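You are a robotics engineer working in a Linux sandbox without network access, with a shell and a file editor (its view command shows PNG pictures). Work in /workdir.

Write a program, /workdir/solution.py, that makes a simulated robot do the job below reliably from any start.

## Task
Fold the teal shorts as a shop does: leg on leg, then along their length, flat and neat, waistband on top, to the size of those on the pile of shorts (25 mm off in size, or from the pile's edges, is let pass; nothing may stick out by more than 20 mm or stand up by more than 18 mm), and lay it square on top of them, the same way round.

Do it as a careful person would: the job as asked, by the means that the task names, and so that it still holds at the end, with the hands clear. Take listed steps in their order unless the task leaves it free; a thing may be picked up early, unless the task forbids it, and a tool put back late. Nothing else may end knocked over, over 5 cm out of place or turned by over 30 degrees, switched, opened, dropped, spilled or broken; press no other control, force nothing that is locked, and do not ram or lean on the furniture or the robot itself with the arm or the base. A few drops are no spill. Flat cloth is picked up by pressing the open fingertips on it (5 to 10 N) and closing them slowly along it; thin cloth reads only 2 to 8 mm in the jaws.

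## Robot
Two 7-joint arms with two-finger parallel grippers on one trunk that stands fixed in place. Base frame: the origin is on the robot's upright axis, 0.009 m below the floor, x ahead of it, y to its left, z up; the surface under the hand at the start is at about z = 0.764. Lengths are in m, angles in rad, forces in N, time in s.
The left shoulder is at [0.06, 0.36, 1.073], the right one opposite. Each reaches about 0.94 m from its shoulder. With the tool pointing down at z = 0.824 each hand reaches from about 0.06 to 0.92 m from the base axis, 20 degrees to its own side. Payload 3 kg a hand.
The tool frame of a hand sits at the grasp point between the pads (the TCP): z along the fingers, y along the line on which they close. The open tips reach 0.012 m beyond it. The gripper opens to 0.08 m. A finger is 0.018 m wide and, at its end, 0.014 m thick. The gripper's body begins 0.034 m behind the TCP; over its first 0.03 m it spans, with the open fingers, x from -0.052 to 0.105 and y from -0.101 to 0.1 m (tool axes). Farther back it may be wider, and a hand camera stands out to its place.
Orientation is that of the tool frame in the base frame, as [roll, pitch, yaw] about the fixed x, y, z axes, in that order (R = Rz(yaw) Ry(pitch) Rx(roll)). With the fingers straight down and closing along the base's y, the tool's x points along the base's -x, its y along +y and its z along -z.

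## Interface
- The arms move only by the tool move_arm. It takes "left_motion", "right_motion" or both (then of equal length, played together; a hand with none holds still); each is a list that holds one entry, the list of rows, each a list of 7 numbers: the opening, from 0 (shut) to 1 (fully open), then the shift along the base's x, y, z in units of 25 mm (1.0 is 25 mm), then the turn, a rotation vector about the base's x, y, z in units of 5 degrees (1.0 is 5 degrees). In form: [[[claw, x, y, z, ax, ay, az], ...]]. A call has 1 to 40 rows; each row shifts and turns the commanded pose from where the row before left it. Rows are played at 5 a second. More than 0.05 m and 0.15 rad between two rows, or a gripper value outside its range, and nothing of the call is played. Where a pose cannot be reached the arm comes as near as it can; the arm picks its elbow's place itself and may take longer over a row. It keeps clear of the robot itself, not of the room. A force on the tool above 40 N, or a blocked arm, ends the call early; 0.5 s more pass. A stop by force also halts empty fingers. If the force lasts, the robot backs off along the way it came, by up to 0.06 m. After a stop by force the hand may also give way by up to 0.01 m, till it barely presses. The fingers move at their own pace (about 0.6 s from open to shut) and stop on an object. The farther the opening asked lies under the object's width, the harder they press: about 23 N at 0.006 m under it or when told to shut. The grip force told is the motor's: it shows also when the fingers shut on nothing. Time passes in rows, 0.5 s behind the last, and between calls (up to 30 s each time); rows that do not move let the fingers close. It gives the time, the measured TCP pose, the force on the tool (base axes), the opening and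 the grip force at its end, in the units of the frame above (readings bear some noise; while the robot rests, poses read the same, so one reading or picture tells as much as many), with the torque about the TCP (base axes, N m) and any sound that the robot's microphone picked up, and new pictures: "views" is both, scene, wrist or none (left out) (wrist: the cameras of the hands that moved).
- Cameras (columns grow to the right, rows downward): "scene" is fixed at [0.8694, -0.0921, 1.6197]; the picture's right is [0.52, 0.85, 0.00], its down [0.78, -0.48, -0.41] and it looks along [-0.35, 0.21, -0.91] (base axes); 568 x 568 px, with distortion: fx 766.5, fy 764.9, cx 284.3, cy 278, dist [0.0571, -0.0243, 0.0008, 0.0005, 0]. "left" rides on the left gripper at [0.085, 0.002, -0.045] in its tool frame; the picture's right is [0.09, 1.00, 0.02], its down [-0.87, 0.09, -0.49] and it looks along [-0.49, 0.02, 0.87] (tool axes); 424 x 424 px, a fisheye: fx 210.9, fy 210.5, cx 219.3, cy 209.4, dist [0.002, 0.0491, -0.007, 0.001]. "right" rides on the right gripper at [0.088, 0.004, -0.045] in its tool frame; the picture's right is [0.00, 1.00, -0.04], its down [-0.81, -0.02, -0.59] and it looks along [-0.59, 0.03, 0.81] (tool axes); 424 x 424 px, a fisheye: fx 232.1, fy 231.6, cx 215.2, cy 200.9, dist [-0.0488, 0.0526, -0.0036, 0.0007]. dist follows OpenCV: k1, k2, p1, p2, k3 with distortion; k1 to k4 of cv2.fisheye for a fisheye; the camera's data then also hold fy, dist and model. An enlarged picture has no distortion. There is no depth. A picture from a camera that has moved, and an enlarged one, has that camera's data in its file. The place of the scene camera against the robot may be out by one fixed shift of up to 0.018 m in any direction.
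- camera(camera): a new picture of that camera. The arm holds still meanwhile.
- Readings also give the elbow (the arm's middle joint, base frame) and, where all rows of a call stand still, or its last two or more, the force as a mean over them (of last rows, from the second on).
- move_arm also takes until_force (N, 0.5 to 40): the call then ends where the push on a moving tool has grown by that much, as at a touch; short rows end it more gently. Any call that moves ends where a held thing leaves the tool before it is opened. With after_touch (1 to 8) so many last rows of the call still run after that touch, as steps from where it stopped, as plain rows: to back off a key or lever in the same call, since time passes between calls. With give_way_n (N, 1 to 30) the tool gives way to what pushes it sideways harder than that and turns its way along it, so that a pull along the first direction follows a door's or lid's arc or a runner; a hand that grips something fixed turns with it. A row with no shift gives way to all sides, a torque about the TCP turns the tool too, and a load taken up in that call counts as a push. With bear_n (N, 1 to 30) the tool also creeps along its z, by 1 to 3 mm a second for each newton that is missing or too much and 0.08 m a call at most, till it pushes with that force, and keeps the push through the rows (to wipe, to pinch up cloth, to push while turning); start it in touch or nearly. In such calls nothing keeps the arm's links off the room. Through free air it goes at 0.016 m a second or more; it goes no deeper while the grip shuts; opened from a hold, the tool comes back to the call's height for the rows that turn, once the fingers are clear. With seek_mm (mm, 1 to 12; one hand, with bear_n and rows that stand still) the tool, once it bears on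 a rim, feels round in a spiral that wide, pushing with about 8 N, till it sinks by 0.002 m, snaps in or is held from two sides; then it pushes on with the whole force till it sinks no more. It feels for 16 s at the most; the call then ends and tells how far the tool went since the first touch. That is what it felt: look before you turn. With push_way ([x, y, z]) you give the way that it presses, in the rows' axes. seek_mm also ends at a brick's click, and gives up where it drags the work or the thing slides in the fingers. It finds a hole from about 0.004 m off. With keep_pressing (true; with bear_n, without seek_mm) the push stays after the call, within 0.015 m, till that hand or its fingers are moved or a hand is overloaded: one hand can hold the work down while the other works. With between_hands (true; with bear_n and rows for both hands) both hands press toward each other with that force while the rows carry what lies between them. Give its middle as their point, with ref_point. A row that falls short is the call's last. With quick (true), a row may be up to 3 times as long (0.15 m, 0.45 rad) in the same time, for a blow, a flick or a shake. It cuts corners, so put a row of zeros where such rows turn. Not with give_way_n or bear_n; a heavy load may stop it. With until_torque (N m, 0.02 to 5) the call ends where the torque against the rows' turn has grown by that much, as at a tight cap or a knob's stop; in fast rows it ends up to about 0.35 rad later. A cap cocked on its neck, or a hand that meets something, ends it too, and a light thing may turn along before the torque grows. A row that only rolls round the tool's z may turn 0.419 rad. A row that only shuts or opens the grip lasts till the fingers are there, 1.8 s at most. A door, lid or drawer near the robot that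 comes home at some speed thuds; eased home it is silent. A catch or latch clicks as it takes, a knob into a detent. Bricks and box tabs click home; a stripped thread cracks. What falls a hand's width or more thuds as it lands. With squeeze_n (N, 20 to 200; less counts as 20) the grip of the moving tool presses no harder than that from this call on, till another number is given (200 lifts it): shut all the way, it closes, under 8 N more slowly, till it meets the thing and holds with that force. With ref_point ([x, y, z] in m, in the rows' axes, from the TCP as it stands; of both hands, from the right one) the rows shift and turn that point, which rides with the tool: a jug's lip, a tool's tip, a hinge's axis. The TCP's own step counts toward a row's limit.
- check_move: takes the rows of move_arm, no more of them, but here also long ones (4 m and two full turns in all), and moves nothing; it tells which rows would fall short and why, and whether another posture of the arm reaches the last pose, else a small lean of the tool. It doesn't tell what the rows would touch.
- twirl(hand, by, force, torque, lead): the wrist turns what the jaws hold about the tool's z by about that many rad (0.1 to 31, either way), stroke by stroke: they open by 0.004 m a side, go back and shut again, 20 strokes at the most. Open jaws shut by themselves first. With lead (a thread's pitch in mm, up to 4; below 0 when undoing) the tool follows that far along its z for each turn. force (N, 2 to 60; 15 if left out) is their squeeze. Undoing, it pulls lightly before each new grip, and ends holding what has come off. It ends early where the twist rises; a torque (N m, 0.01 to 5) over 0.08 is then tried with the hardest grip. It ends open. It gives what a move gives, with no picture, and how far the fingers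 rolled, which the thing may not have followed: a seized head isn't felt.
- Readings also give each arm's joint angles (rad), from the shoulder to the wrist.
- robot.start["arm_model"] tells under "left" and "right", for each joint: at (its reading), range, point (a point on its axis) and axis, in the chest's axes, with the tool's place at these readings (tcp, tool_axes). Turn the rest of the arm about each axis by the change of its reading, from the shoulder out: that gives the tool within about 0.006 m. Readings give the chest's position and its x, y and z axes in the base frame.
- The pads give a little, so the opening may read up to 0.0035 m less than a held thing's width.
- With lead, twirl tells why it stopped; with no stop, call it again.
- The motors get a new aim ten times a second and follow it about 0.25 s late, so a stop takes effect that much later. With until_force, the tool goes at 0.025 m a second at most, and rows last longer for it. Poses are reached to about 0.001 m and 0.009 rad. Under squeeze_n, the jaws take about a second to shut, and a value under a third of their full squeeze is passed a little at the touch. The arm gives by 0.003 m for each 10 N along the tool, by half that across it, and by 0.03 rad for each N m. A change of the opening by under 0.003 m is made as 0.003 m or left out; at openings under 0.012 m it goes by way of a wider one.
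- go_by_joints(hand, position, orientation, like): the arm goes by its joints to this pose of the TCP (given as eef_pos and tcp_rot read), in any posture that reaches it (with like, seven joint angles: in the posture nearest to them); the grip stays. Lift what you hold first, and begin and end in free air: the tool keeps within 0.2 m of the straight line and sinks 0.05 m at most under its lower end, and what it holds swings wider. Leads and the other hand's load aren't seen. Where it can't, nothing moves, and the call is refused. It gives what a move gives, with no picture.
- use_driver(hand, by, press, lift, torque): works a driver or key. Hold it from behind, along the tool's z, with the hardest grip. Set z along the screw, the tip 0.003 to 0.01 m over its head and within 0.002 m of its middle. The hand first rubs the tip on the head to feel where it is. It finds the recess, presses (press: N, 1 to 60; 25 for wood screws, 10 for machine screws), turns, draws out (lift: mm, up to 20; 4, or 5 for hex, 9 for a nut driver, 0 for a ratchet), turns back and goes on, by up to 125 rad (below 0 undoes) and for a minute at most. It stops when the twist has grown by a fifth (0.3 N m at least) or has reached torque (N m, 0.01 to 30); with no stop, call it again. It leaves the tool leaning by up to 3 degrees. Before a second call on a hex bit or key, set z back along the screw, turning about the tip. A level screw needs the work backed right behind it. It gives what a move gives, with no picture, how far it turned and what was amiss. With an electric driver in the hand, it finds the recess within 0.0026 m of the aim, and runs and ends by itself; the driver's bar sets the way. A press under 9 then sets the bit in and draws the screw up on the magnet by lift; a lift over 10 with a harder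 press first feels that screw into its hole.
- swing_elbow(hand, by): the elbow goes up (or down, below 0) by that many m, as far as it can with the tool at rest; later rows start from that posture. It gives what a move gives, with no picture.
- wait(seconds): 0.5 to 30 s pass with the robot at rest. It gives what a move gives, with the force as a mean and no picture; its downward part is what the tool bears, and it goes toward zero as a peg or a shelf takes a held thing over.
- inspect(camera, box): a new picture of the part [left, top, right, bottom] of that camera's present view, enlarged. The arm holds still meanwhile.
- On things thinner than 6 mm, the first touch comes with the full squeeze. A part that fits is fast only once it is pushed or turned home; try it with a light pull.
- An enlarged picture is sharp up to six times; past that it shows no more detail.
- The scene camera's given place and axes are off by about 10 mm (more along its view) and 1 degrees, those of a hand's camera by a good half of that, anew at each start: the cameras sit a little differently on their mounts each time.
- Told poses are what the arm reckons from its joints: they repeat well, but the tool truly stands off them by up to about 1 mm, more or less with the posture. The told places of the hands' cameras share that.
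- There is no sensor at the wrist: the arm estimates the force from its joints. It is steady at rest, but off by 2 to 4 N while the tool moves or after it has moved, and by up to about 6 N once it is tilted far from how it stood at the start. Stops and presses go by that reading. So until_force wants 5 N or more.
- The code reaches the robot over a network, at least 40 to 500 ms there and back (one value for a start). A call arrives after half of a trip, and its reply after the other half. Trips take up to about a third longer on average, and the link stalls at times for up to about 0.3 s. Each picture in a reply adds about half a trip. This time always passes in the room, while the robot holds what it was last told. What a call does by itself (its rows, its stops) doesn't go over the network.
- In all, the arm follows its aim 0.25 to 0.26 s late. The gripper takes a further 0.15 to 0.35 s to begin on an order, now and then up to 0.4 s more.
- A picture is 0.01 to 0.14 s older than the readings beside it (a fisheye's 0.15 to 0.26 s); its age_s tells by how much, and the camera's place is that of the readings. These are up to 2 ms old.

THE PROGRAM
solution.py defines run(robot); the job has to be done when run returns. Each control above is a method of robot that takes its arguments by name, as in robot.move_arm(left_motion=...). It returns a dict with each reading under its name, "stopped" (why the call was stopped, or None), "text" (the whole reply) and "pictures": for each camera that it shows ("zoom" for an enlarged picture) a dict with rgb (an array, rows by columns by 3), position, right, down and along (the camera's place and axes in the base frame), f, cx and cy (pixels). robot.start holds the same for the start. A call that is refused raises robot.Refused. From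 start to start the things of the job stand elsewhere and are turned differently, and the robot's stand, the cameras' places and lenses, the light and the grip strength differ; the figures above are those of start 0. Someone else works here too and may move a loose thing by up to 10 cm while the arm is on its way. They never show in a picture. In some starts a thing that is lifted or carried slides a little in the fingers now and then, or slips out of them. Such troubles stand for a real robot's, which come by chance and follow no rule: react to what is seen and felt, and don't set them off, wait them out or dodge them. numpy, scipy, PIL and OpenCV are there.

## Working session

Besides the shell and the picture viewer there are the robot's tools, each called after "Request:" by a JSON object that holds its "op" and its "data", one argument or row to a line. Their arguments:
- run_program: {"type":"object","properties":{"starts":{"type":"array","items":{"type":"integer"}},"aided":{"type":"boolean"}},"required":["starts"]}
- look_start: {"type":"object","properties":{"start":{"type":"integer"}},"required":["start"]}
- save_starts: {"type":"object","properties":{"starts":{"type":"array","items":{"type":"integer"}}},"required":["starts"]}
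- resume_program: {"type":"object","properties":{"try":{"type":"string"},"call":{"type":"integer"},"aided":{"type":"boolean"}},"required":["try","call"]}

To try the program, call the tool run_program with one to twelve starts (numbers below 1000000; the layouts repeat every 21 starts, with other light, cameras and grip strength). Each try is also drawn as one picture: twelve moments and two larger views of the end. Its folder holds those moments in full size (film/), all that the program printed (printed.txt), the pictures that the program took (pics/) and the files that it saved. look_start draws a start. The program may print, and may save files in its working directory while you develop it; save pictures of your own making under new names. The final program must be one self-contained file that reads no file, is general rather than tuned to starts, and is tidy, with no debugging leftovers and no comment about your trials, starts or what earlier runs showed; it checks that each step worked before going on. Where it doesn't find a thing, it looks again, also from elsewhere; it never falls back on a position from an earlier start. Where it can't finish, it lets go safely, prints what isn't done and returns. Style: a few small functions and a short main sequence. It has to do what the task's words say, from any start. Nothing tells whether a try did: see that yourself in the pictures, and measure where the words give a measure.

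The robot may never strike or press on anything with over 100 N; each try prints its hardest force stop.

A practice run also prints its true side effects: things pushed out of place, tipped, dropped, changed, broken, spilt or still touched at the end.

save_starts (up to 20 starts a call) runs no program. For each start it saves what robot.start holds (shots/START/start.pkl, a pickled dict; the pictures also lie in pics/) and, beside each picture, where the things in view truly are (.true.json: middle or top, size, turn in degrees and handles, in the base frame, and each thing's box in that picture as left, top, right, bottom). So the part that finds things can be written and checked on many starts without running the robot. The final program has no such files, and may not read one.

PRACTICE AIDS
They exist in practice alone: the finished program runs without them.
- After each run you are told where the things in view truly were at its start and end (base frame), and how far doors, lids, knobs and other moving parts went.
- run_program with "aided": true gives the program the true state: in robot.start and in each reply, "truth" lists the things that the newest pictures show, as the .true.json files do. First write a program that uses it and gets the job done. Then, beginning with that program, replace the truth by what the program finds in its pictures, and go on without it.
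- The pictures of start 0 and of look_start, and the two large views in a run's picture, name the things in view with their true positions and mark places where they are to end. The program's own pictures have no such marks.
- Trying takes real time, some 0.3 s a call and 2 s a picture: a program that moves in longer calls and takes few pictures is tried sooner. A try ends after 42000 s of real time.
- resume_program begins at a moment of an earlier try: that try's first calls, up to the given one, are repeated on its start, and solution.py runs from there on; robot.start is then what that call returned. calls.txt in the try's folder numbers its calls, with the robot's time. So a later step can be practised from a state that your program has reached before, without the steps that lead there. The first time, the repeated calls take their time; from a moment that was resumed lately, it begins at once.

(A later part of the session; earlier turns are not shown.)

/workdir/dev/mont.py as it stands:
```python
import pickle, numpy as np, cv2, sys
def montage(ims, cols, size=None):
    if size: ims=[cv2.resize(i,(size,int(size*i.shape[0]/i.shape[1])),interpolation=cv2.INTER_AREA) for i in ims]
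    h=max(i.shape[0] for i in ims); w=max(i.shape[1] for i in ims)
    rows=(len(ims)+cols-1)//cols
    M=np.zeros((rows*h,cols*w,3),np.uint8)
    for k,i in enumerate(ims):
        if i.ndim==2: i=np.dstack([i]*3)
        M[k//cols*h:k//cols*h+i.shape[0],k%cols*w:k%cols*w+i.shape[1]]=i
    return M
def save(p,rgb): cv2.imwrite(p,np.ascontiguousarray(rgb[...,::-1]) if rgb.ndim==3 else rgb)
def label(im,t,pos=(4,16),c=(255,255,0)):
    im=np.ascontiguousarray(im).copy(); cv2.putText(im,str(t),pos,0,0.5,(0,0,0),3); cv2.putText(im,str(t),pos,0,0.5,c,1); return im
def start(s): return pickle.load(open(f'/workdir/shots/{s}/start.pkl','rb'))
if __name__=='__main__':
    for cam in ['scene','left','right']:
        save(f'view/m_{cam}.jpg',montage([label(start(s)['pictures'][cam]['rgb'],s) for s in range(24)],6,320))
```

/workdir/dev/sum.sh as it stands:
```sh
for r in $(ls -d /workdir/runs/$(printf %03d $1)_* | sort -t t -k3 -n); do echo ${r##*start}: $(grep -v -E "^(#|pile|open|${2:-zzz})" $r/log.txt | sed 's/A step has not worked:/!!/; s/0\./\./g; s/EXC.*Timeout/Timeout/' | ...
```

Request:
{"op": "run_program", "data": {
  "starts": [0,1,4,5,6,7,12,13,15,17,18,20],
  "aided": true
}}

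```text
start 0: the program ran to its end; ended at 436 s after 189 calls; force stops 0; side effects: teal shorts is still touched; picture: runs/066_start0/film.png
truly, at the start (base frame, m): teal shorts middle [0.714, 0.171, 0.796], its own corners (two of the hem, then the upper outer ends) [[0.661, 0.204, 0.765], [0.694, 0.098, 0.765], [0.673, 0.078, 0.789], [0.618, 0.202, 0.768]], the middle of its top edge [0.716, 0.085, 0.809], 19% lying open; folded beige shorts middle [0.74, -0.243, 0.787]; folded blue shorts middle [0.736, -0.25, 0.771]
truly, at the end (base frame, m): teal shorts middle [0.647, -0.24, 0.969], its own corners (two of the hem, then the upper outer ends) [[0.606, -0.371, 0.87], [0.659, -0.386, 0.873], [0.685, -0.257, 0.813], [0.687, -0.281, 0.856]], the middle of its top edge [0.712, -0.141, 0.849], 11% lying open; folded beige shorts middle [0.74, -0.243, 0.787]; folded blue shorts middle [0.736, -0.25, 0.771]

start 1: the program ran to its end; ended at 414 s after 165 calls; force stops 0; side effects: none; picture: runs/066_start1/film.png
truly, at the start (base frame, m): teal shorts middle [0.695, 0.125, 0.778], its own corners (two of the hem, then the upper outer ends) [[0.644, 0.16, 0.747], [0.673, 0.052, 0.747], [0.651, 0.033, 0.772], [0.601, 0.159, 0.751]], the middle of its top edge [0.694, 0.039, 0.791], 19% lying open; folded beige shorts middle [0.712, -0.297, 0.769]; folded blue shorts middle [0.708, -0.304, 0.754]
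truly, at the end (base frame, m): teal shorts middle [0.708, -0.292, 0.785], its own corners (two of the hem, then the upper outer ends) [[0.811, -0.422, 0.783], [0.848, -0.382, 0.798], [0.862, -0.305, 0.789], [0.846, -0.298, 0.797]], the middle of its top edge [0.807, -0.124, 0.784], 31% lying open; folded beige shorts middle [0.71, -0.297, 0.768]; folded blue shorts middle [0.708, -0.304, 0.753]

start 4: the program ran to its end; ended at 384 s after 174 calls; force stops 0; side effects: none; picture: runs/066_start4/film.png
truly, at the start (base frame, m): teal shorts middle [0.704, 0.277, 0.777], its own corners (two of the hem, then the upper outer ends) [[0.652, 0.312, 0.746], [0.682, 0.205, 0.747], [0.66, 0.186, 0.771], [0.609, 0.311, 0.75]], the middle of its top edge [0.703, 0.191, 0.791], 19% lying open; folded beige shorts middle [0.724, -0.132, 0.768]; folded blue shorts middle [0.72, -0.138, 0.753]
truly, at the end (base frame, m): teal shorts middle [0.597, 0.175, 0.741], its own corners (two of the hem, then the upper outer ends) [[0.438, 0.03, 0.665], [0.483, 0.026, 0.661], [0.832, 0.169, 0.758], [0.806, 0.132, 0.763]], the middle of its top edge [0.799, 0.317, 0.77], 40% lying open; folded beige shorts middle [0.724, -0.132, 0.768]; folded blue shorts middle [0.72, -0.138, 0.753]

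start 5: the program ran to its end; ended at 432 s after 172 calls; force stops 0; side effects: none; picture: runs/066_start5/film.png
truly, at the start (base frame, m): teal shorts middle [0.698, 0.176, 0.777], its own corners (two of the hem, then the upper outer ends) [[0.652, 0.218, 0.747], [0.665, 0.108, 0.747], [0.641, 0.092, 0.771], [0.61, 0.224, 0.75]], the middle of its top edge [0.684, 0.091, 0.791], 19% lying open; folded beige shorts middle [0.662, -0.231, 0.769]; folded blue shorts middle [0.656, -0.236, 0.753]
truly, at the end (base frame, m): teal shorts middle [0.568, 0.115, 0.735], its own corners (two of the hem, then the upper outer ends) [[0.413, -0.033, 0.651], [0.43, 0.002, 0.616], [0.787, 0.076, 0.749], [0.778, 0.049, 0.755]], the middle of its top edge [0.778, 0.236, 0.771], 38% lying open; folded beige shorts middle [0.661, -0.228, 0.768]; folded blue shorts middle [0.656, -0.235, 0.753]

start 6: the program ran to its end; ended at 385 s after 169 calls; force stops 0; side effects: teal shorts is still touched; picture: runs/066_start6/film.png
truly, at the start (base frame, m): teal shorts middle [0.708, 0.166, 0.785], its own corners (two of the hem, then the upper outer ends) [[0.658, 0.202, 0.754], [0.684, 0.094, 0.754], [0.662, 0.076, 0.778], [0.615, 0.203, 0.757]], the middle of its top edge [0.705, 0.08, 0.798], 19% lying open; folded beige shorts middle [0.695, -0.255, 0.776]; folded blue shorts middle [0.691, -0.261, 0.76]
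truly, at the end (base frame, m): teal shorts middle [0.601, -0.258, 0.959], its own corners (two of the hem, then the upper outer ends) [[0.569, -0.345, 0.888], [0.606, -0.388, 0.849], [0.63, -0.304, 0.805], [0.652, -0.297, 0.819]], the middle of its top edge [0.614, -0.121, 0.823], 9% lying open; folded beige shorts middle [0.695, -0.255, 0.776]; folded blue shorts middle [0.691, -0.261, 0.76]

start 7: the program ran to its end; ended at 519 s after 181 calls; force stops 0; side effects: none; picture: runs/066_start7/film.png
truly, at the start (base frame, m): teal shorts middle [0.697, 0.209, 0.785], its own corners (two of the hem, then the upper outer ends) [[0.644, 0.243, 0.754], [0.677, 0.136, 0.754], [0.657, 0.117, 0.778], [0.601, 0.24, 0.757]], the middle of its top edge [0.699, 0.123, 0.798], 19% lying open; folded beige shorts middle [0.726, -0.21, 0.776]; folded blue shorts middle [0.722, -0.216, 0.761]
truly, at the end (base frame, m): teal shorts middle [0.716, -0.214, 0.791], its own corners (two of the hem, then the upper outer ends) [[0.787, -0.335, 0.787], [0.803, -0.367, 0.792], [0.878, -0.272, 0.776], [0.862, -0.26, 0.798]], the middle of its top edge [0.861, -0.081, 0.789], 30% lying open; folded beige shorts middle [0.726, -0.21, 0.775]; folded blue shorts middle [0.721, -0.216, 0.76]

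start 12: the program ran to its end; ended at 343 s after 149 calls; force stops 0; side effects: teal shorts is still touched; picture: runs/066_start12/film.png
truly, at the start (base frame, m): teal shorts middle [0.661, 0.285, 0.785], its own corners (two of the hem, then the upper outer ends) [[0.61, 0.321, 0.754], [0.637, 0.213, 0.754], [0.615, 0.194, 0.778], [0.567, 0.321, 0.757]], the middle of its top edge [0.658, 0.199, 0.798], 19% lying open; folded beige shorts middle [0.646, -0.132, 0.776]; folded blue shorts middle [0.642, -0.139, 0.76]
truly, at the end (base frame, m): teal shorts middle [0.54, -0.092, 0.917], its own corners (two of the hem, then the upper outer ends) [[0.528, -0.268, 0.874], [0.448, -0.073, 0.757], [0.553, 0.026, 0.754], [0.614, -0.167, 0.839]], the middle of its top edge [0.612, -0.008, 0.834], 13% lying open; folded beige shorts middle [0.646, -0.132, 0.776]; folded blue shorts middle [0.642, -0.139, 0.76]

start 13: the program ran to its end; ended at 426 s after 196 calls; force stops 0; side effects: none; picture: runs/066_start13/film.png
truly, at the start (base frame, m): teal shorts middle [0.708, 0.164, 0.794], its own corners (two of the hem, then the upper outer ends) [[0.66, 0.205, 0.763], [0.677, 0.095, 0.763], [0.654, 0.078, 0.787], [0.618, 0.209, 0.766]], the middle of its top edge [0.697, 0.079, 0.807], 19% lying open; folded beige shorts middle [0.678, -0.238, 0.785]; folded blue shorts middle [0.673, -0.244, 0.77]
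truly, at the end (base frame, m): teal shorts middle [0.594, 0.105, 0.761], its own corners (two of the hem, then the upper outer ends) [[0.42, 0.009, 0.697], [0.446, -0.041, 0.675], [0.804, 0.035, 0.77], [0.787, 0.046, 0.787]], the middle of its top edge [0.819, 0.22, 0.773], 40% lying open; folded beige shorts middle [0.678, -0.238, 0.785]; folded blue shorts middle [0.673, -0.244, 0.77]

start 15: the program ran to its end; ended at 417 s after 169 calls; force stops 0; side effects: teal shorts is still touched; picture: runs/066_start15/film.png
truly, at the start (base frame, m): teal shorts middle [0.735, 0.173, 0.785], its own corners (two of the hem, then the upper outer ends) [[0.682, 0.207, 0.754], [0.714, 0.1, 0.754], [0.693, 0.081, 0.779], [0.639, 0.205, 0.758]], the middle of its top edge [0.736, 0.087, 0.799], 19% lying open; folded beige shorts middle [0.762, -0.229, 0.776]; folded blue shorts middle [0.758, -0.235, 0.761]
truly, at the end (base frame, m): teal shorts middle [0.659, -0.19, 0.938], its own corners (two of the hem, then the upper outer ends) [[0.649, -0.387, 0.883], [0.603, -0.088, 0.765], [0.633, -0.105, 0.779], [0.709, -0.274, 0.825]], the middle of its top edge [0.752, -0.136, 0.85], 14% lying open; folded beige shorts middle [0.762, -0.229, 0.776]; folded blue shorts middle [0.758, -0.235, 0.761]

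start 17: the program ran to its end; ended at 414 s after 167 calls; force stops 0; side effects: none; picture: runs/066_start17/film.png
truly, at the start (base frame, m): teal shorts middle [0.727, 0.288, 0.784], its own corners (two of the hem, then the upper outer ends) [[0.674, 0.322, 0.753], [0.706, 0.215, 0.753], [0.685, 0.196, 0.778], [0.631, 0.32, 0.757]], the middle of its top edge [0.728, 0.202, 0.797], 19% lying open; folded beige shorts middle [0.738, -0.134, 0.775]; folded blue shorts middle [0.733, -0.14, 0.76]
truly, at the end (base frame, m): teal shorts middle [0.73, -0.12, 0.79], its own corners (two of the hem, then the upper outer ends) [[0.82, -0.265, 0.786], [0.843, -0.231, 0.807], [0.881, -0.147, 0.79], [0.874, -0.166, 0.798]], the middle of its top edge [0.855, 0.015, 0.798], 31% lying open; folded beige shorts middle [0.736, -0.134, 0.774]; folded blue shorts middle [0.734, -0.14, 0.759]

start 18: the program ran to its end; ended at 426 s after 169 calls; force stops 0; side effects: none; picture: runs/066_start18/film.png
truly, at the start (base frame, m): teal shorts middle [0.738, 0.183, 0.781], its own corners (two of the hem, then the upper outer ends) [[0.692, 0.226, 0.75], [0.705, 0.115, 0.75], [0.681, 0.1, 0.774], [0.65, 0.232, 0.753]], the middle of its top edge [0.724, 0.098, 0.794], 19% lying open; folded beige shorts middle [0.682, -0.231, 0.772]; folded blue shorts middle [0.677, -0.237, 0.756]
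truly, at the end (base frame, m): teal shorts middle [0.684, -0.226, 0.786], its own corners (two of the hem, then the upper outer ends) [[0.728, -0.354, 0.779], [0.763, -0.364, 0.787], [0.83, -0.304, 0.753], [0.817, -0.281, 0.79]], the middle of its top edge [0.847, -0.116, 0.779], 30% lying open; folded beige shorts middle [0.681, -0.231, 0.771]; folded blue shorts middle [0.677, -0.237, 0.756]

start 20: the program ran to its end; ended at 457 s after 214 calls; force stops 0; side effects: none; picture: runs/066_start20/film.png
truly, at the start (base frame, m): teal shorts middle [0.733, 0.234, 0.788], its own corners (two of the hem, then the upper outer ends) [[0.682, 0.27, 0.757], [0.709, 0.162, 0.757], [0.687, 0.144, 0.781], [0.639, 0.271, 0.76]], the middle of its top edge [0.73, 0.148, 0.801], 19% lying open; folded beige shorts middle [0.747, -0.193, 0.779]; folded blue shorts middle [0.743, -0.2, 0.763]
truly, at the end (base frame, m): teal shorts middle [0.619, 0.092, 0.752], its own corners (two of the hem, then the upper outer ends) [[0.463, -0.037, 0.668], [0.498, 0.057, 0.647], [0.85, 0.079, 0.762], [0.811, 0.039, 0.762]], the middle of its top edge [0.817, 0.211, 0.78], 37% lying open; folded beige shorts middle [0.747, -0.194, 0.779]; folded blue shorts middle [0.743, -0.2, 0.763]
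```

```bash
cd /workdir && sh dev/sum.sh 66 'camera|on top|too far|before|The teal' | sed 's/flat \[[^]]*\]/F/g; s/RESULT near.right, far.left/R/'; python dev/fin.py 66; python dev/ev.py 66 f=folded_bounds 'sl=[-1]' res=0.0016 cols=4 'x=(0.47,0.92)' 'y=(-0.48,0.06)' dz=0.039;  python dev/ev.py 66 f=find_flat 'sl=[0,1]' res=0.0022 cols=8 'x=(0.42,0.9)' 'y=(-0.12,0.32)' out=b
```

```text
0: span .506 !! the cloth slipped out of the fingers span .505 span .553 span .293 waist .151 -5.711 F -.005 .17 .236 .359 F -.006 .178 .264 .353 short 0 !! a leg slipped out of the fingers TimeoutError()
1: span .511 span .606 span .34 waist .184 -6.546 F -.004 .186 .266 .37 F .001 .189 .27 .364 short 0 R [[-.007, .006], [.004, .002]]
4: span .495 span .573 span .336 waist .162 -16.091 F -.003 .187 .258 .4 F -.005 .193 .264 .394 short 0 one leg .005 .004 F -.01 .197 .264 .374 short 0 one leg .008 .004 F -.008 .197 .26 .357 short 0 one leg .008 .004 !! both legs could not be pinched up together TimeoutError()
5: span .479 span .654 span .35 waist .18 -1.561 F .008 .182 .252 .377 F .004 .182 .256 .383 short 0 one leg .007 .004 F -.003 .19 .26 .365 short 0 one leg .005 .007 F -.002 .191 .266 .356 short 0 one leg .005 .004 !! both legs could not be pinched up together TimeoutError()
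6: span .504 span .636 span .333 waist .176 -8.82 F -.006 .183 .249 .366 F -.009 .186 .265 .372 short 0 one leg .005 .008 F -.003 .193 .267 .339 short 0 one leg .006 .008 F -.001 .189 .267 .315 short 0 !! a leg slipped out of the fingers TimeoutError()
7: span .505 span .657 span .337 waist .181 -12.426 F -.014 .186 .241 .371 F -.007 .189 .245 .335 short 0 one leg .005 .008 F -.003 .188 .242 .314 short 0 R [[-.012, -.004], [.011, -.018]]
12: span .507 span .649 span .352 waist .179 -8.673 F .003 .186 .258 .372 F -.003 .19 .263 .378 short 0 !! a leg slipped out of the fingers TimeoutError()
13: span .32 span .502 span .344 waist .177 -2.911 waist .174 .988 waist .165 1.042 F .005 .18 .259 .402 F -.0 .182 .26 .402 short 0 one leg .005 .007 F .001 .189 .268 .374 short 0 one leg .005 .005 F -.002 .182 .272 .365 short 0 one leg .005 .006 !! both legs could not be pinched up together TimeoutError() fold_onto_pile/take_folded_waist/pinchright (row 2: the arm is stretched; short by 0.006 m and 0.0 rad)'] fold_onto_pile/take_folded_waist/pinchright (row 4: the arm is stretched; short by 0.007 m and 0.0 rad)']
15: span .504 !! the cloth slipped out of the fingers span .563 span .343 waist .186 -14.036 F -.004 .194 .265 .379 F -.0 .194 .281 .37 short 0 !! a leg slipped out of the fingers TimeoutError()
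17: span .345 span .575 span .347 waist .167 -13.536 F -.007 .19 .267 .358 F -.005 .192 .271 .367 short 0 R [[-.004, .008], [-.001, -.001]]
18: span .525 span .61 span .35 waist .172 -13.069 F .01 .17 .229 .391 F .004 .173 .248 .391 short 0 R [[-.003, .011], [.012, -.008]]
20: span .215 span .305 span .262 span .557 span .344 waist .165 -15.803 F -.011 .178 .207 .382 F -.004 .181 .262 .376 short 0 one leg .008 .005 F -.009 .187 .261 .358 short 0 one leg .007 .004 F -.004 .186 .259 .335 short 0 one leg .008 .005 !! both legs could not be pinched up together TimeoutError()
0 flat H-h -31,1 w-W -26,-6 top28
1 flat H-h -5,-15 w-W 4,15 top29 j7.0,7.9 land 228 279 315 310 top40 
    END H191,-285 h237,-257 W271,-186 w257,-175 top27 off [ 9. 28.  3. -1.]
4 flat H-h -41,16 w-W -19,-16 top26 flat H-h -41,7 w-W -27,-25 top27 flat H-h -40,7 w-W -27,-29 top32
5 flat H-h 40,-35 w-W 9,-11 top18 flat H-h 31,-34 w-W -0,-22 top22 flat H-h 30,-36 w-W -5,-25 top24
6 flat H-h -19,5 w-W -6,6 top24 flat H-h -20,11 w-W -10,5 top30 flat H-h -25,15 w-W -12,4 top33
7 flat H-h -41,1 w-W -13,10 top28 flat H-h -48,1 w-W -20,11 top29 j6.7,8.9 land 203 225 320 314 top38 
    END H187,-267 h202,-299 W280,-206 w264,-194 top32 off [ -5.  -0.  -0. -15.]
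12 flat H-h -43,13 w-W -17,8 top25
13 flat H-h -6,43 w-W -15,11 top27 flat H-h -5,51 w-W -21,11 top28 flat H-h -4,51 w-W -18,10 top31
15 flat H-h 2,-49 w-W -1,-26 top23
17 flat H-h -20,-25 w-W -5,-7 top25 j6.0,7.6 land 227 266 303 302 top37 
    END H190,-274 h217,-243 W264,-164 w255,-182 top32 off [ 5. 25. 11. -0.]
18 flat H-h 15,-31 w-W -20,12 top25 j8.6,8.3 land 200 244 321 304 top36 
    END H180,-256 h216,-263 W278,-198 w264,-176 top27 off [  7.  33.  21. -14.]
20 flat H-h 11,-65 w-W -11,-9 top26 flat H-h 9,-72 w-W -23,-19 top33 flat H-h -3,-75 w-W -27,-23 top35
```

View /workdir/view/a.jpg

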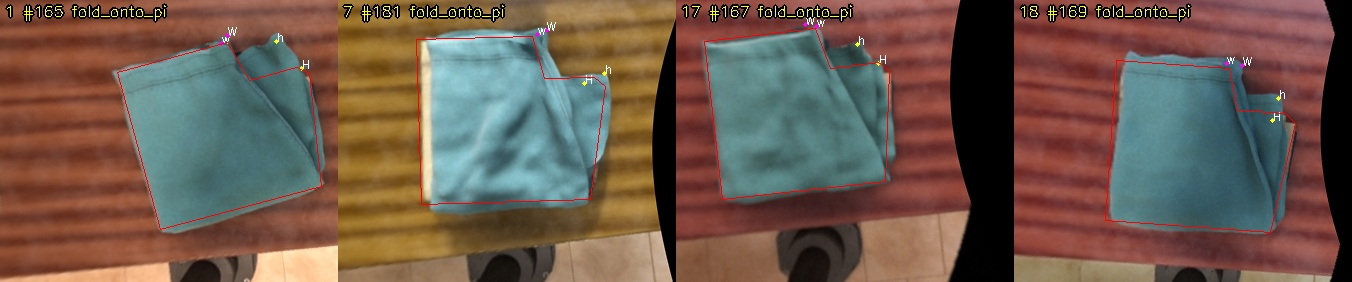

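View /workdir/view/b.jpg

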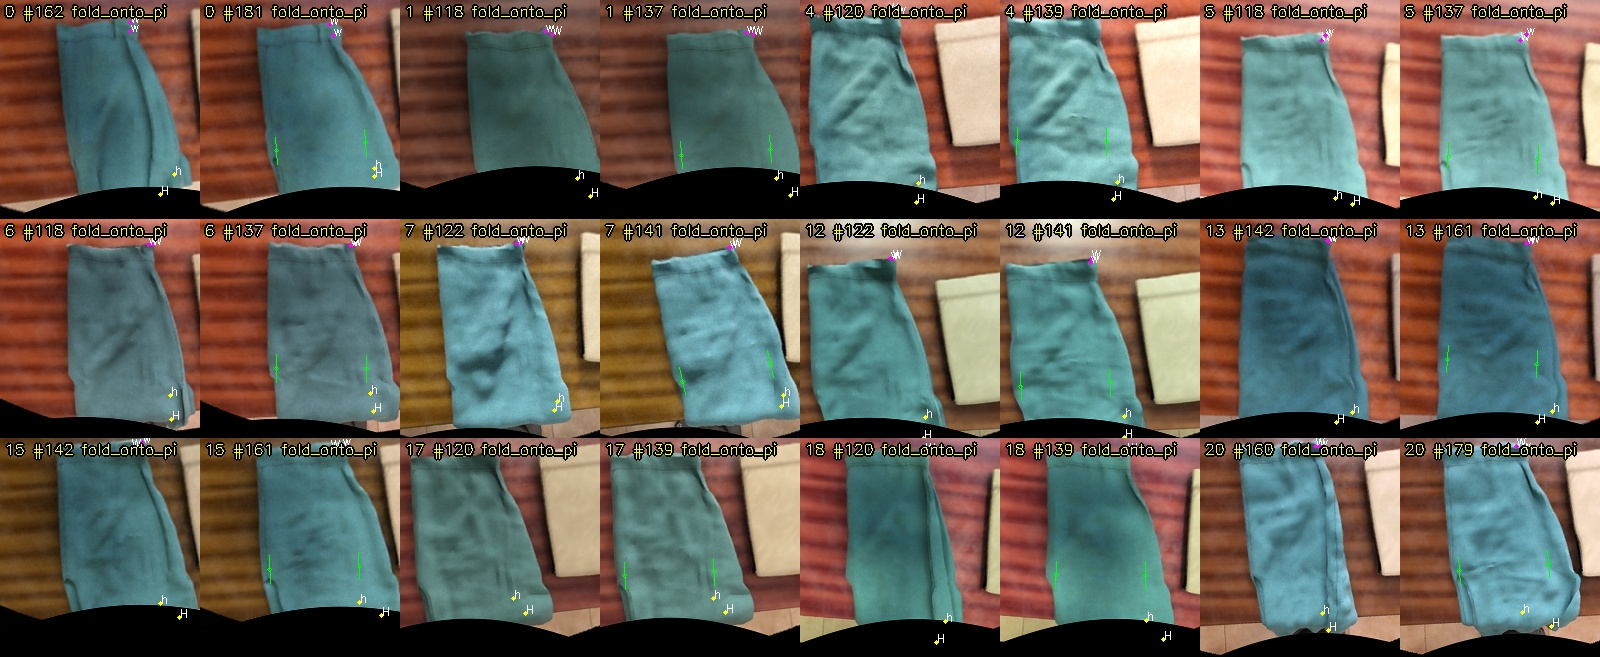

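```bash
cd /workdir && cat src/a_head.py
```

```text
"""Fold the teal shorts and lay them on the pile of folded shorts."""
import re
from contextlib import suppress

import cv2
import numpy as np
from scipy.ndimage import distance_transform_edt, map_coordinates
from scipy.optimize import minimize
from scipy.spatial.transform import Rotation

HANDS = ("left", "right")
OTHER = {"left": "right", "right": "left"}
SIDE = {"left": 1, "right": -1}
X, Y, Z = np.eye(3)
ATTEMPTS = 12
NOMINAL_TABLE = 0.76  # only for the first look; the table is then felt
BOTH_CORNERS, BOTH_LEGS = 0.004, 0.0058  # least openings with both waist corners, or a fold of both legs, in the jaws
DOWN = Rotation.from_matrix([[-1, 0, 0], [0, 1, 0], [0, 0, -1]])

# Top views are maps of the table: rows run along x, columns along y.
MAP_ORIGIN, MAP_CELL, MAP_SHAPE = np.array([0.24, -0.66]), 0.003, (300, 500)

# Outline of folded shorts: along the centre fold towards the waistband, and to the left.
FOLDED = np.array([[0, 0], [0.265, 0], [0.265, -0.185], [0.197, -0.203],
                   [0.197, -0.283], [0.182, -0.3], [0, -0.272]])
# Outline of open shorts from the middle of the waistband, in the same directions.
HALF = np.array([[0, -0.183], [-0.04, -0.187], [-0.15, -0.22], [-0.28, -0.25],
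                 [-0.44, -0.29], [-0.47, -0.04], [-0.31, -0.02], [-0.28, -0.003]])
OPEN = np.r_[HALF, HALF[::-1] * [1, -1]]
BOUNDS = np.array([FOLDED.min(axis=0), FOLDED.max(axis=0)])
UPPER_PART = 0.266  # from the waistband to the cross fold
PILE_MIDDLE, PILE_HEIGHT = np.array([0.13, -0.14]), 0.031


class Trouble(Exception):
    """A step has not worked."""


class FellShort(Trouble):
    """An arm has not reached the pose of a row."""

    def __init__(self, row):
        super().__init__("a pose is out of reach")
        self.row = row


# ---------------------------------------------------------------- geometry

def unit(v):
    return np.asarray(v, float) / (np.linalg.norm(v) + 1e-12)


def heading(degrees):
    return np.array([np.cos(np.radians(degrees)), np.sin(np.radians(degrees)), 0])


def bearing(v):
    return np.degrees(np.arctan2(v[1], v[0]))


def at(xy, z):
    return np.array([xy[0], xy[1], z])


def tool(yaw, lean=0, towards=0):
    """Fingers down, turned by yaw, their tips leaning towards a bearing (degrees)."""
    tilt = Rotation.from_rotvec(np.radians(lean) * heading(towards - 90))
    return tilt * Rotation.from_euler("z", yaw, degrees=True) * DOWN


def placed(points, pose):
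    """Plane points after a pose (x, y, turn in degrees, scale)."""
    axes = np.array([heading(pose[2])[:2], heading(pose[2] + 90)[:2]])
    return np.asarray(pose[:2]) + pose[3] * np.asarray(points) @ axes


def unplaced(points, pose):
    """The inverse of placed."""
    return placed(np.subtract(points, pose[:2]), (0, 0, -pose[2], 1 / pose[3]))


def along_edges(polygon, spacing=0.006):
    """Points along a clockwise polygon and the inward normal at each."""
    points, normals = [], []
    for a, b in zip(polygon, np.roll(polygon, -1, axis=0)):
        count = max(1, int(np.linalg.norm(b - a) / spacing))
        points += [a + (b - a) * (k + 0.5) / count for k in range(count)]
        normals += [unit(b - a)[::-1] * [1, -1]] * count
    return np.array(points), np.array(normals)


def refined(pose, cost):
    """The pose of least cost near a first guess."""
    simplex = [pose, *pose + np.diag([0.005, 0.005, 2, 0.02])]
    return minimize(cost, pose, method="Nelder-Mead", options={"initial_simplex": simplex, "maxfev": 150}).x


# ---------------------------------------------------------------- seeing

def project(picture, points):
    """Pixels at which points of the base frame show in a hand camera's picture."""
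    offset = np.asarray(points, float) - picture["position"]
    x, y, z = (offset @ picture[axis] for axis in ("right", "down", "along"))
    radius = np.hypot(x, y) + 1e-9
    angle = np.arctan2(radius, z)
    stretch = angle * np.polyval([*picture["dist"][::-1], 1], angle ** 2) / radius
    pixels = np.stack([x * stretch * picture["f"] + picture["cx"],
                       y * stretch * picture["fy"] + picture["cy"]], axis=-1)
    return np.where(angle[..., None] < 1.05, pixels, -99).astype(np.float32)


def level(z):
    """The map's points at height z."""
    xy = MAP_ORIGIN + np.moveaxis(np.indices(MAP_SHAPE), 0, -1) * MAP_CELL
    return np.dstack([xy, np.full(MAP_SHAPE, z)])


def colours(picture, grid):
    """Log colours that a picture shows at a grid of points, and where they are known."""
    pixels = project(picture, grid)
    rgb = cv2.GaussianBlur(np.asarray(picture["rgb"], np.float32), (0, 0), 0.7)
    known = ((pixels > 2) & (pixels < np.array(rgb.shape[1::-1]) - 3)).all(axis=-1)
    view = cv2.remap(rgb, pixels, None, cv2.INTER_LINEAR)
    return np.log(view + 12), known & (view.max(axis=-1) > 8)


def sample(image, xy, beyond=0):
    cells = np.moveaxis((np.asarray(xy)[..., :2] - MAP_ORIGIN) / MAP_CELL, -1, 0)
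    return map_coordinates(np.asarray(image, np.float32), cells, order=1, cval=beyond)


def slip_between(pictures, point):
    """How far the things around a point seem moved from one picture to another, and how alike they look."""
    grid = point + 0.001 * np.dstack([*np.indices((181, 181)) - 90, np.zeros((181, 181))])
    views = [colours(picture, grid)[0] for picture in pictures]
    first, second = (view - cv2.GaussianBlur(view, (0, 0), 8) for view in views)
    score = cv2.matchTemplate(second, first[40:-40, 40:-40], cv2.TM_CCOEFF_NORMED)
    return 0.001 * at(np.subtract(np.unravel_index(score.argmax(), score.shape), 40), 0), score.max()


def paling(picture, z, blur):
    """Maps of how sharply the view grows paler along x and along y, each within 1."""
    view, known = colours(picture, level(z))
    slopes = np.array(np.gradient(cv2.GaussianBlur(view @ [-0.5, 1, 0.5], (0, 0), blur)))
    known = cv2.erode(known.astype(np.uint8), np.ones((11, 11)))
    return (known * slopes / (np.hypot(*slopes) + 0.08 / blur)).astype(np.float32)


def edge_fit(slopes, points, normals, pose):
    """How well an outline at a pose lies on edges that are paler inside."""
    where, inward = placed(points, pose), placed(normals, (0, 0, pose[2], 1))
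    return np.mean(sum(sample(slopes[k], where) * inward[:, k] for k in (0, 1)))


def find_pile(picture, z):
    """Pose of the folded outline in a picture, and the quality of the fit."""
    points, normals = along_edges(FOLDED)
    coarse, fine = paling(picture, z, 2.0), paling(picture, z, 0.8)
    guesses = []
    for turn in range(-44, 45, 4):
        where, inward = placed(points, (0, 0, turn, 1)), placed(normals, (0, 0, turn, 1))
        cells = np.round((where - where.min(axis=0)) / MAP_CELL).astype(int)
        stencil = np.zeros((*cells.max(axis=0) + 1, 2), np.float32)
        stencil[tuple(cells.T)] = inward
        score = cv2.matchTemplate(np.dstack(coarse), stencil, cv2.TM_CCORR)
        corner = MAP_ORIGIN + MAP_CELL * np.array(np.unravel_index(score.argmax(), score.shape))
        guesses.append((score.max(), *corner - where.min(axis=0), turn, 1))
    pose = refined(max(guesses)[1:], lambda p: -edge_fit(coarse, points, normals, p))
    pose = refined(pose, lambda p: -edge_fit(fine, points, normals, p))
    return pose, edge_fit(fine, points, normals, pose)


def find_table_edge(picture, z):
    """The table's near edge as x = offset + slope * y, and its contrast."""
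    view, known = colours(picture, level(z))
    tones = np.moveaxis(view @ [[0.3, -2, 0], [0.4, 2, -1], [0.3, 0, 1]], -1, 0)
    xs = np.arange(0.3, 0.62, MAP_CELL)
    ys = picture["position"][1] + np.arange(-0.3, 0.3, 0.006)
    lines = []
    for slope in np.arange(-0.2, 0.201, 0.01):
        where = np.dstack(np.broadcast_arrays(xs[:, None] + slope * (ys - ys.mean()), ys))
        strip = np.where(sample(known, where) > 0.99, [sample(tone, where) for tone in tones], np.nan)
        steps = [np.nan_to_num(np.roll(strip, k, axis=1) - np.roll(strip, -k, axis=1)) for k in (1, 3, 6)]
        contrast = np.sqrt(np.linalg.norm(steps, axis=1).min(axis=0)).mean(axis=1)[6:-6]
        lines.append((contrast.max(), xs[6 + contrast.argmax()] - slope * ys.mean(), slope))
    contrast, offset, slope = max(lines)
    return (offset, slope), contrast


def teal_patch(picture, grid):
    """Which points of a grid show the picture's largest teal patch."""
    view, known = colours(picture, grid)
    green, blue = view[..., 1] - view[..., 0], view[..., 2] - view[..., 1]
    hue = known & (green + blue > 0.03) & (blue < 0.8 * green + 0.1)
    sure = hue & (green > 0.12)
    if sure.sum() < 100:
        return np.zeros_like(sure)
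    teal = (hue & (green > max(0.04, np.median(green[sure]) - 0.26))).astype(np.uint8)
    teal = cv2.morphologyEx(teal, cv2.MORPH_OPEN, cv2.getStructuringElement(cv2.MORPH_CROSS, (3, 3)))
    teal = cv2.morphologyEx(teal, cv2.MORPH_CLOSE, np.ones((3, 3)))
    patches = cv2.findContours(teal, cv2.RETR_EXTERNAL, cv2.CHAIN_APPROX_NONE)[0]
    return cv2.drawContours(0 * teal, sorted(patches, key=cv2.contourArea)[-1:], -1, 1, -1) > 0


def points_of(mask):
    return MAP_ORIGIN + np.argwhere(mask) * MAP_CELL


def corner(cloth, towards, depth):
    """The point that lies by depth inside the cloth's outermost corner towards a bearing."""
    tip = cloth[(cloth @ heading(towards)[:2]).argmax()]
    around = cloth[np.linalg.norm(cloth - tip, axis=1) < 0.045]
    return tip + depth * unit(around.mean(axis=0) - tip)


def outside(mask):
    """Map of the distance to a patch's outline, below zero inside it."""
    return MAP_CELL * np.where(mask, 0.5 - distance_transform_edt(mask), distance_transform_edt(~mask) - 0.5)


def find_open_shorts(mask, edge):
    """Pose of the waistband's middle if the shorts lie open with it far from the robot."""
    cloth, distance = points_of(mask), outside(mask)
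    left, right = corner(cloth, 35, 0), corner(cloth, -35, 0)
    pose = (*(left + right) / 2, bearing(left - right) - 90, 1)
    points = along_edges(OPEN)[0]
    points = points[placed(points, pose)[:, 0] > edge + 0.035]

    def errors(pose):
        return abs(sample(distance, placed(points, (*pose[:3], np.clip(pose[3], 0.93, 1.07))), beyond=1))
    if len(points) < 100:
        return None
    pose = refined(pose, lambda p: np.minimum(errors(p), 0.03).mean())
    print("open", pose[3], np.percentile(errors(pose), [50, 90, 100]))  # DEV
    return pose if np.percentile(errors(pose), 90) < 0.018 else None
```

```bash
cd /workdir && cat src/b_arms.py
```

```text
# ---------------------------------------------------------------- moving

def shoulder(hand):
    return np.array([0.06, 0.36 * SIDE[hand], 1.073])


def overreach(hand, position, pointing):
    """How much farther than it should the wrist stands from the shoulder, with the fingers pointing so."""
    offset = position - 0.21 * pointing - shoulder(hand)
    along, across = np.sum(offset * pointing, axis=-1), np.linalg.norm(np.cross(offset, pointing), axis=-1)
    return np.maximum(np.hypot(along, across - 0.088) - 0.705, 0)


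def reaching(hand, position, yaw):
    """A pose at a position, leaning away from the shoulder no more than the reach asks."""
    offset = position - shoulder(hand)
    leans = np.radians(np.arange(76))[:, None]
    beyond = overreach(hand, position, np.sin(leans) * heading(bearing(offset)) - np.cos(leans) * Z)
    return position - beyond.min() * unit(offset), tool(yaw, beyond.argmin(), bearing(offset))


def tip_drop(rotation, opening):
    """How far the lowest fingertip corner lies under the TCP."""
    return np.abs(rotation.as_matrix()[2]) @ [0.009, 0.04 * opening + 0.014, 0.012]


class Arms:
    """The two arms, their last readings and what is known of the table that they work on."""

    def __init__(self, robot):
        self.robot, self.reading = robot, robot.start
        self.opening = dict.fromkeys(HANDS, 1.0)
        self.camera_error = dict.fromkeys(HANDS, 0 * X)
        self.holding = set()
        self.table = self.edge = self.pile = None

    def position(self, hand):
        return np.array(self.reading[hand + "_eef_pos"])

    def rotation(self, hand):
        return Rotation.from_euler("xyz", self.reading[hand + "_tcp_rot"])

    def width(self, hand):
        return self.reading[hand + "_width"]

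    def span(self):
        return np.linalg.norm(self.position("left") - self.position("right"))

    def shifted(self, hands, shift):
        return {hand: (self.position(hand) + shift, self.rotation(hand)) for hand in hands}

    def raised(self, hands, by):
        """The hands that much higher, and drawn in as far as the reach asks."""
        poses = self.shifted(hands, by * Z)
        for hand, (position, rotation) in poses.items():
            for _ in range(3):
                position -= overreach(hand, position, rotation.apply(Z)) * heading(bearing(position - shoulder(hand)))
        return poses

    def over(self, hand, xy, height, yaw=0):
        return {hand: reaching(hand, at(xy, self.table + height), yaw)}

    def picture(self, hand):
        picture = self.robot.camera(camera=hand)["pictures"][hand]
        return {**picture, "position": picture["position"] - self.rotation(hand).apply(self.camera_error[hand])}

    def shorts(self, hand, height=0.01):
        """Map of the teal shorts as a hand's camera sees them now."""
        mask = teal_patch(self.picture(hand), level(self.table + height))
        if mask.sum() < 300:
            raise Trouble("the shorts are not in sight")
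        return mask

    def rows(self, ways, step):
        """Motion rows through waypoints, each {hand: (position, rotation)}, and the count of rows up to each."""
        poses = self.shifted({hand for way in ways for hand in way}, 0)
        rows, counts = {hand: [] for hand in poses}, []
        for way in ways:
            goals = poses | way
            legs = {hand: np.r_[(goals[hand][0] - position) / 0.025,
                                (goals[hand][1] * rotation.inv()).as_rotvec(degrees=True) / 5]
                    for hand, (position, rotation) in poses.items()}
            count = 1 + int(max(max(np.linalg.norm(leg[:3]) * 0.025 / step,
                                    np.linalg.norm(leg[3:]) * 0.03 / max(step, 0.05)) for leg in legs.values()))
            for hand, leg in legs.items():
                rows[hand] += [[self.opening[hand], *(leg / count).tolist()]] * count
            poses = goals
            counts.append(count)
        return rows, np.cumsum(counts)

    def play(self, rows, may_touch=False, **options):
        """Play each hand's rows. Tells whether a touch ended them, where that is allowed."""
        for first in range(0, max(map(len, rows.values())), 40):
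            motions = {hand + "_motion": [part[first:first + 40]] for hand, part in rows.items()}
            self.reading = self.robot.move_arm(**motions, **options)
            lost = {hand for hand in self.holding if self.width(hand) < 0.0008}
            self.holding -= lost
            if lost:
                raise Trouble("the cloth slipped out of the fingers")
            if self.reading["stopped"] and may_touch:
                return True
            if self.reading["stopped"]:
                raise Trouble(self.reading["stopped"])
            short = re.search(r"out of reach.*?row (\d+)", self.reading["text"])
            if short:
                raise FellShort(first + int(short[1]))
        return False

    def move(self, *ways, step=0.048, **options):
        """Go through waypoints, or close by where one is just out of reach. Tells whether a touch ended that."""
        rows, ends = self.rows(ways, step)
        try:
            return self.play(rows, **options)
        except FellShort as short:
            missed, *rest = ways[np.searchsorted(ends, short.row):]
            if any(np.linalg.norm(self.position(hand) - goal) > 0.05 for hand, (goal, _) in missed.items()):
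                raise
        return bool(rest) and self.move(*rest, step=step, **options)

    def grip(self, hands, opening):
        self.opening.update(dict.fromkeys(hands, opening))
        self.holding -= set(hands)
        self.move(self.shifted(hands, 0), may_touch=True)

    def let_go(self, hands, opening=0.5):
        self.grip(hands, opening)
        self.move(self.raised(hands, 0.1))
        for hand in hands:
            self.unwind(hand)

    def unwind(self, hand):
        """Give an empty arm its first posture back if its shoulder has turned round."""
        joints = hand + "_joint angles"
        if abs(self.reading[joints][0]) > 1.5:
            self.move(self.over(hand, (0.58, 0.36 * SIDE[hand]), 0.36))
            self.reading = self.robot.go_by_joints(hand=hand, position=self.reading[hand + "_eef_pos"],
                                                   orientation=self.reading[hand + "_tcp_rot"],
                                                   like=self.robot.start[joints])

    def pinch(self, poses, opening, inward=0 * X, base=0.0):
        """Set the open fingertips down on the cloth and close them slowly along it. Tells whether all hold.

        At an edge, the finger on its inward side keeps its place, so that the layers stay level.
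        """
        self.opening.update(dict.fromkeys(poses, opening))

        def above(height):
            return {hand: (at(position, self.table + base + tip_drop(rotation, opening) + height), rotation)
                    for hand, (position, rotation) in poses.items()}
        self.move(above(0.1), above(0.025))
        self.move(above(0.001), step=0.006, until_force=20, may_touch=True)
        openings = np.linspace(opening, 0.16, 7)[1:]
        shift = inward * (0.04 * opening - 0.004) / 0.025 / len(openings)
        rows = [[width, *(shift * (k > 0)).tolist(), 0, 0, 0] for k, width in enumerate([*openings.tolist(), 0])]
        self.play(dict.fromkeys(poses, rows), may_touch=True)
        self.grip(poses, 0)
        self.move(self.shifted(poses, 0.015 * Z), step=0.005, may_touch=True)
        self.holding |= {hand for hand in poses if self.width(hand) > 0.0015}
        return set(poses) <= self.holding
```

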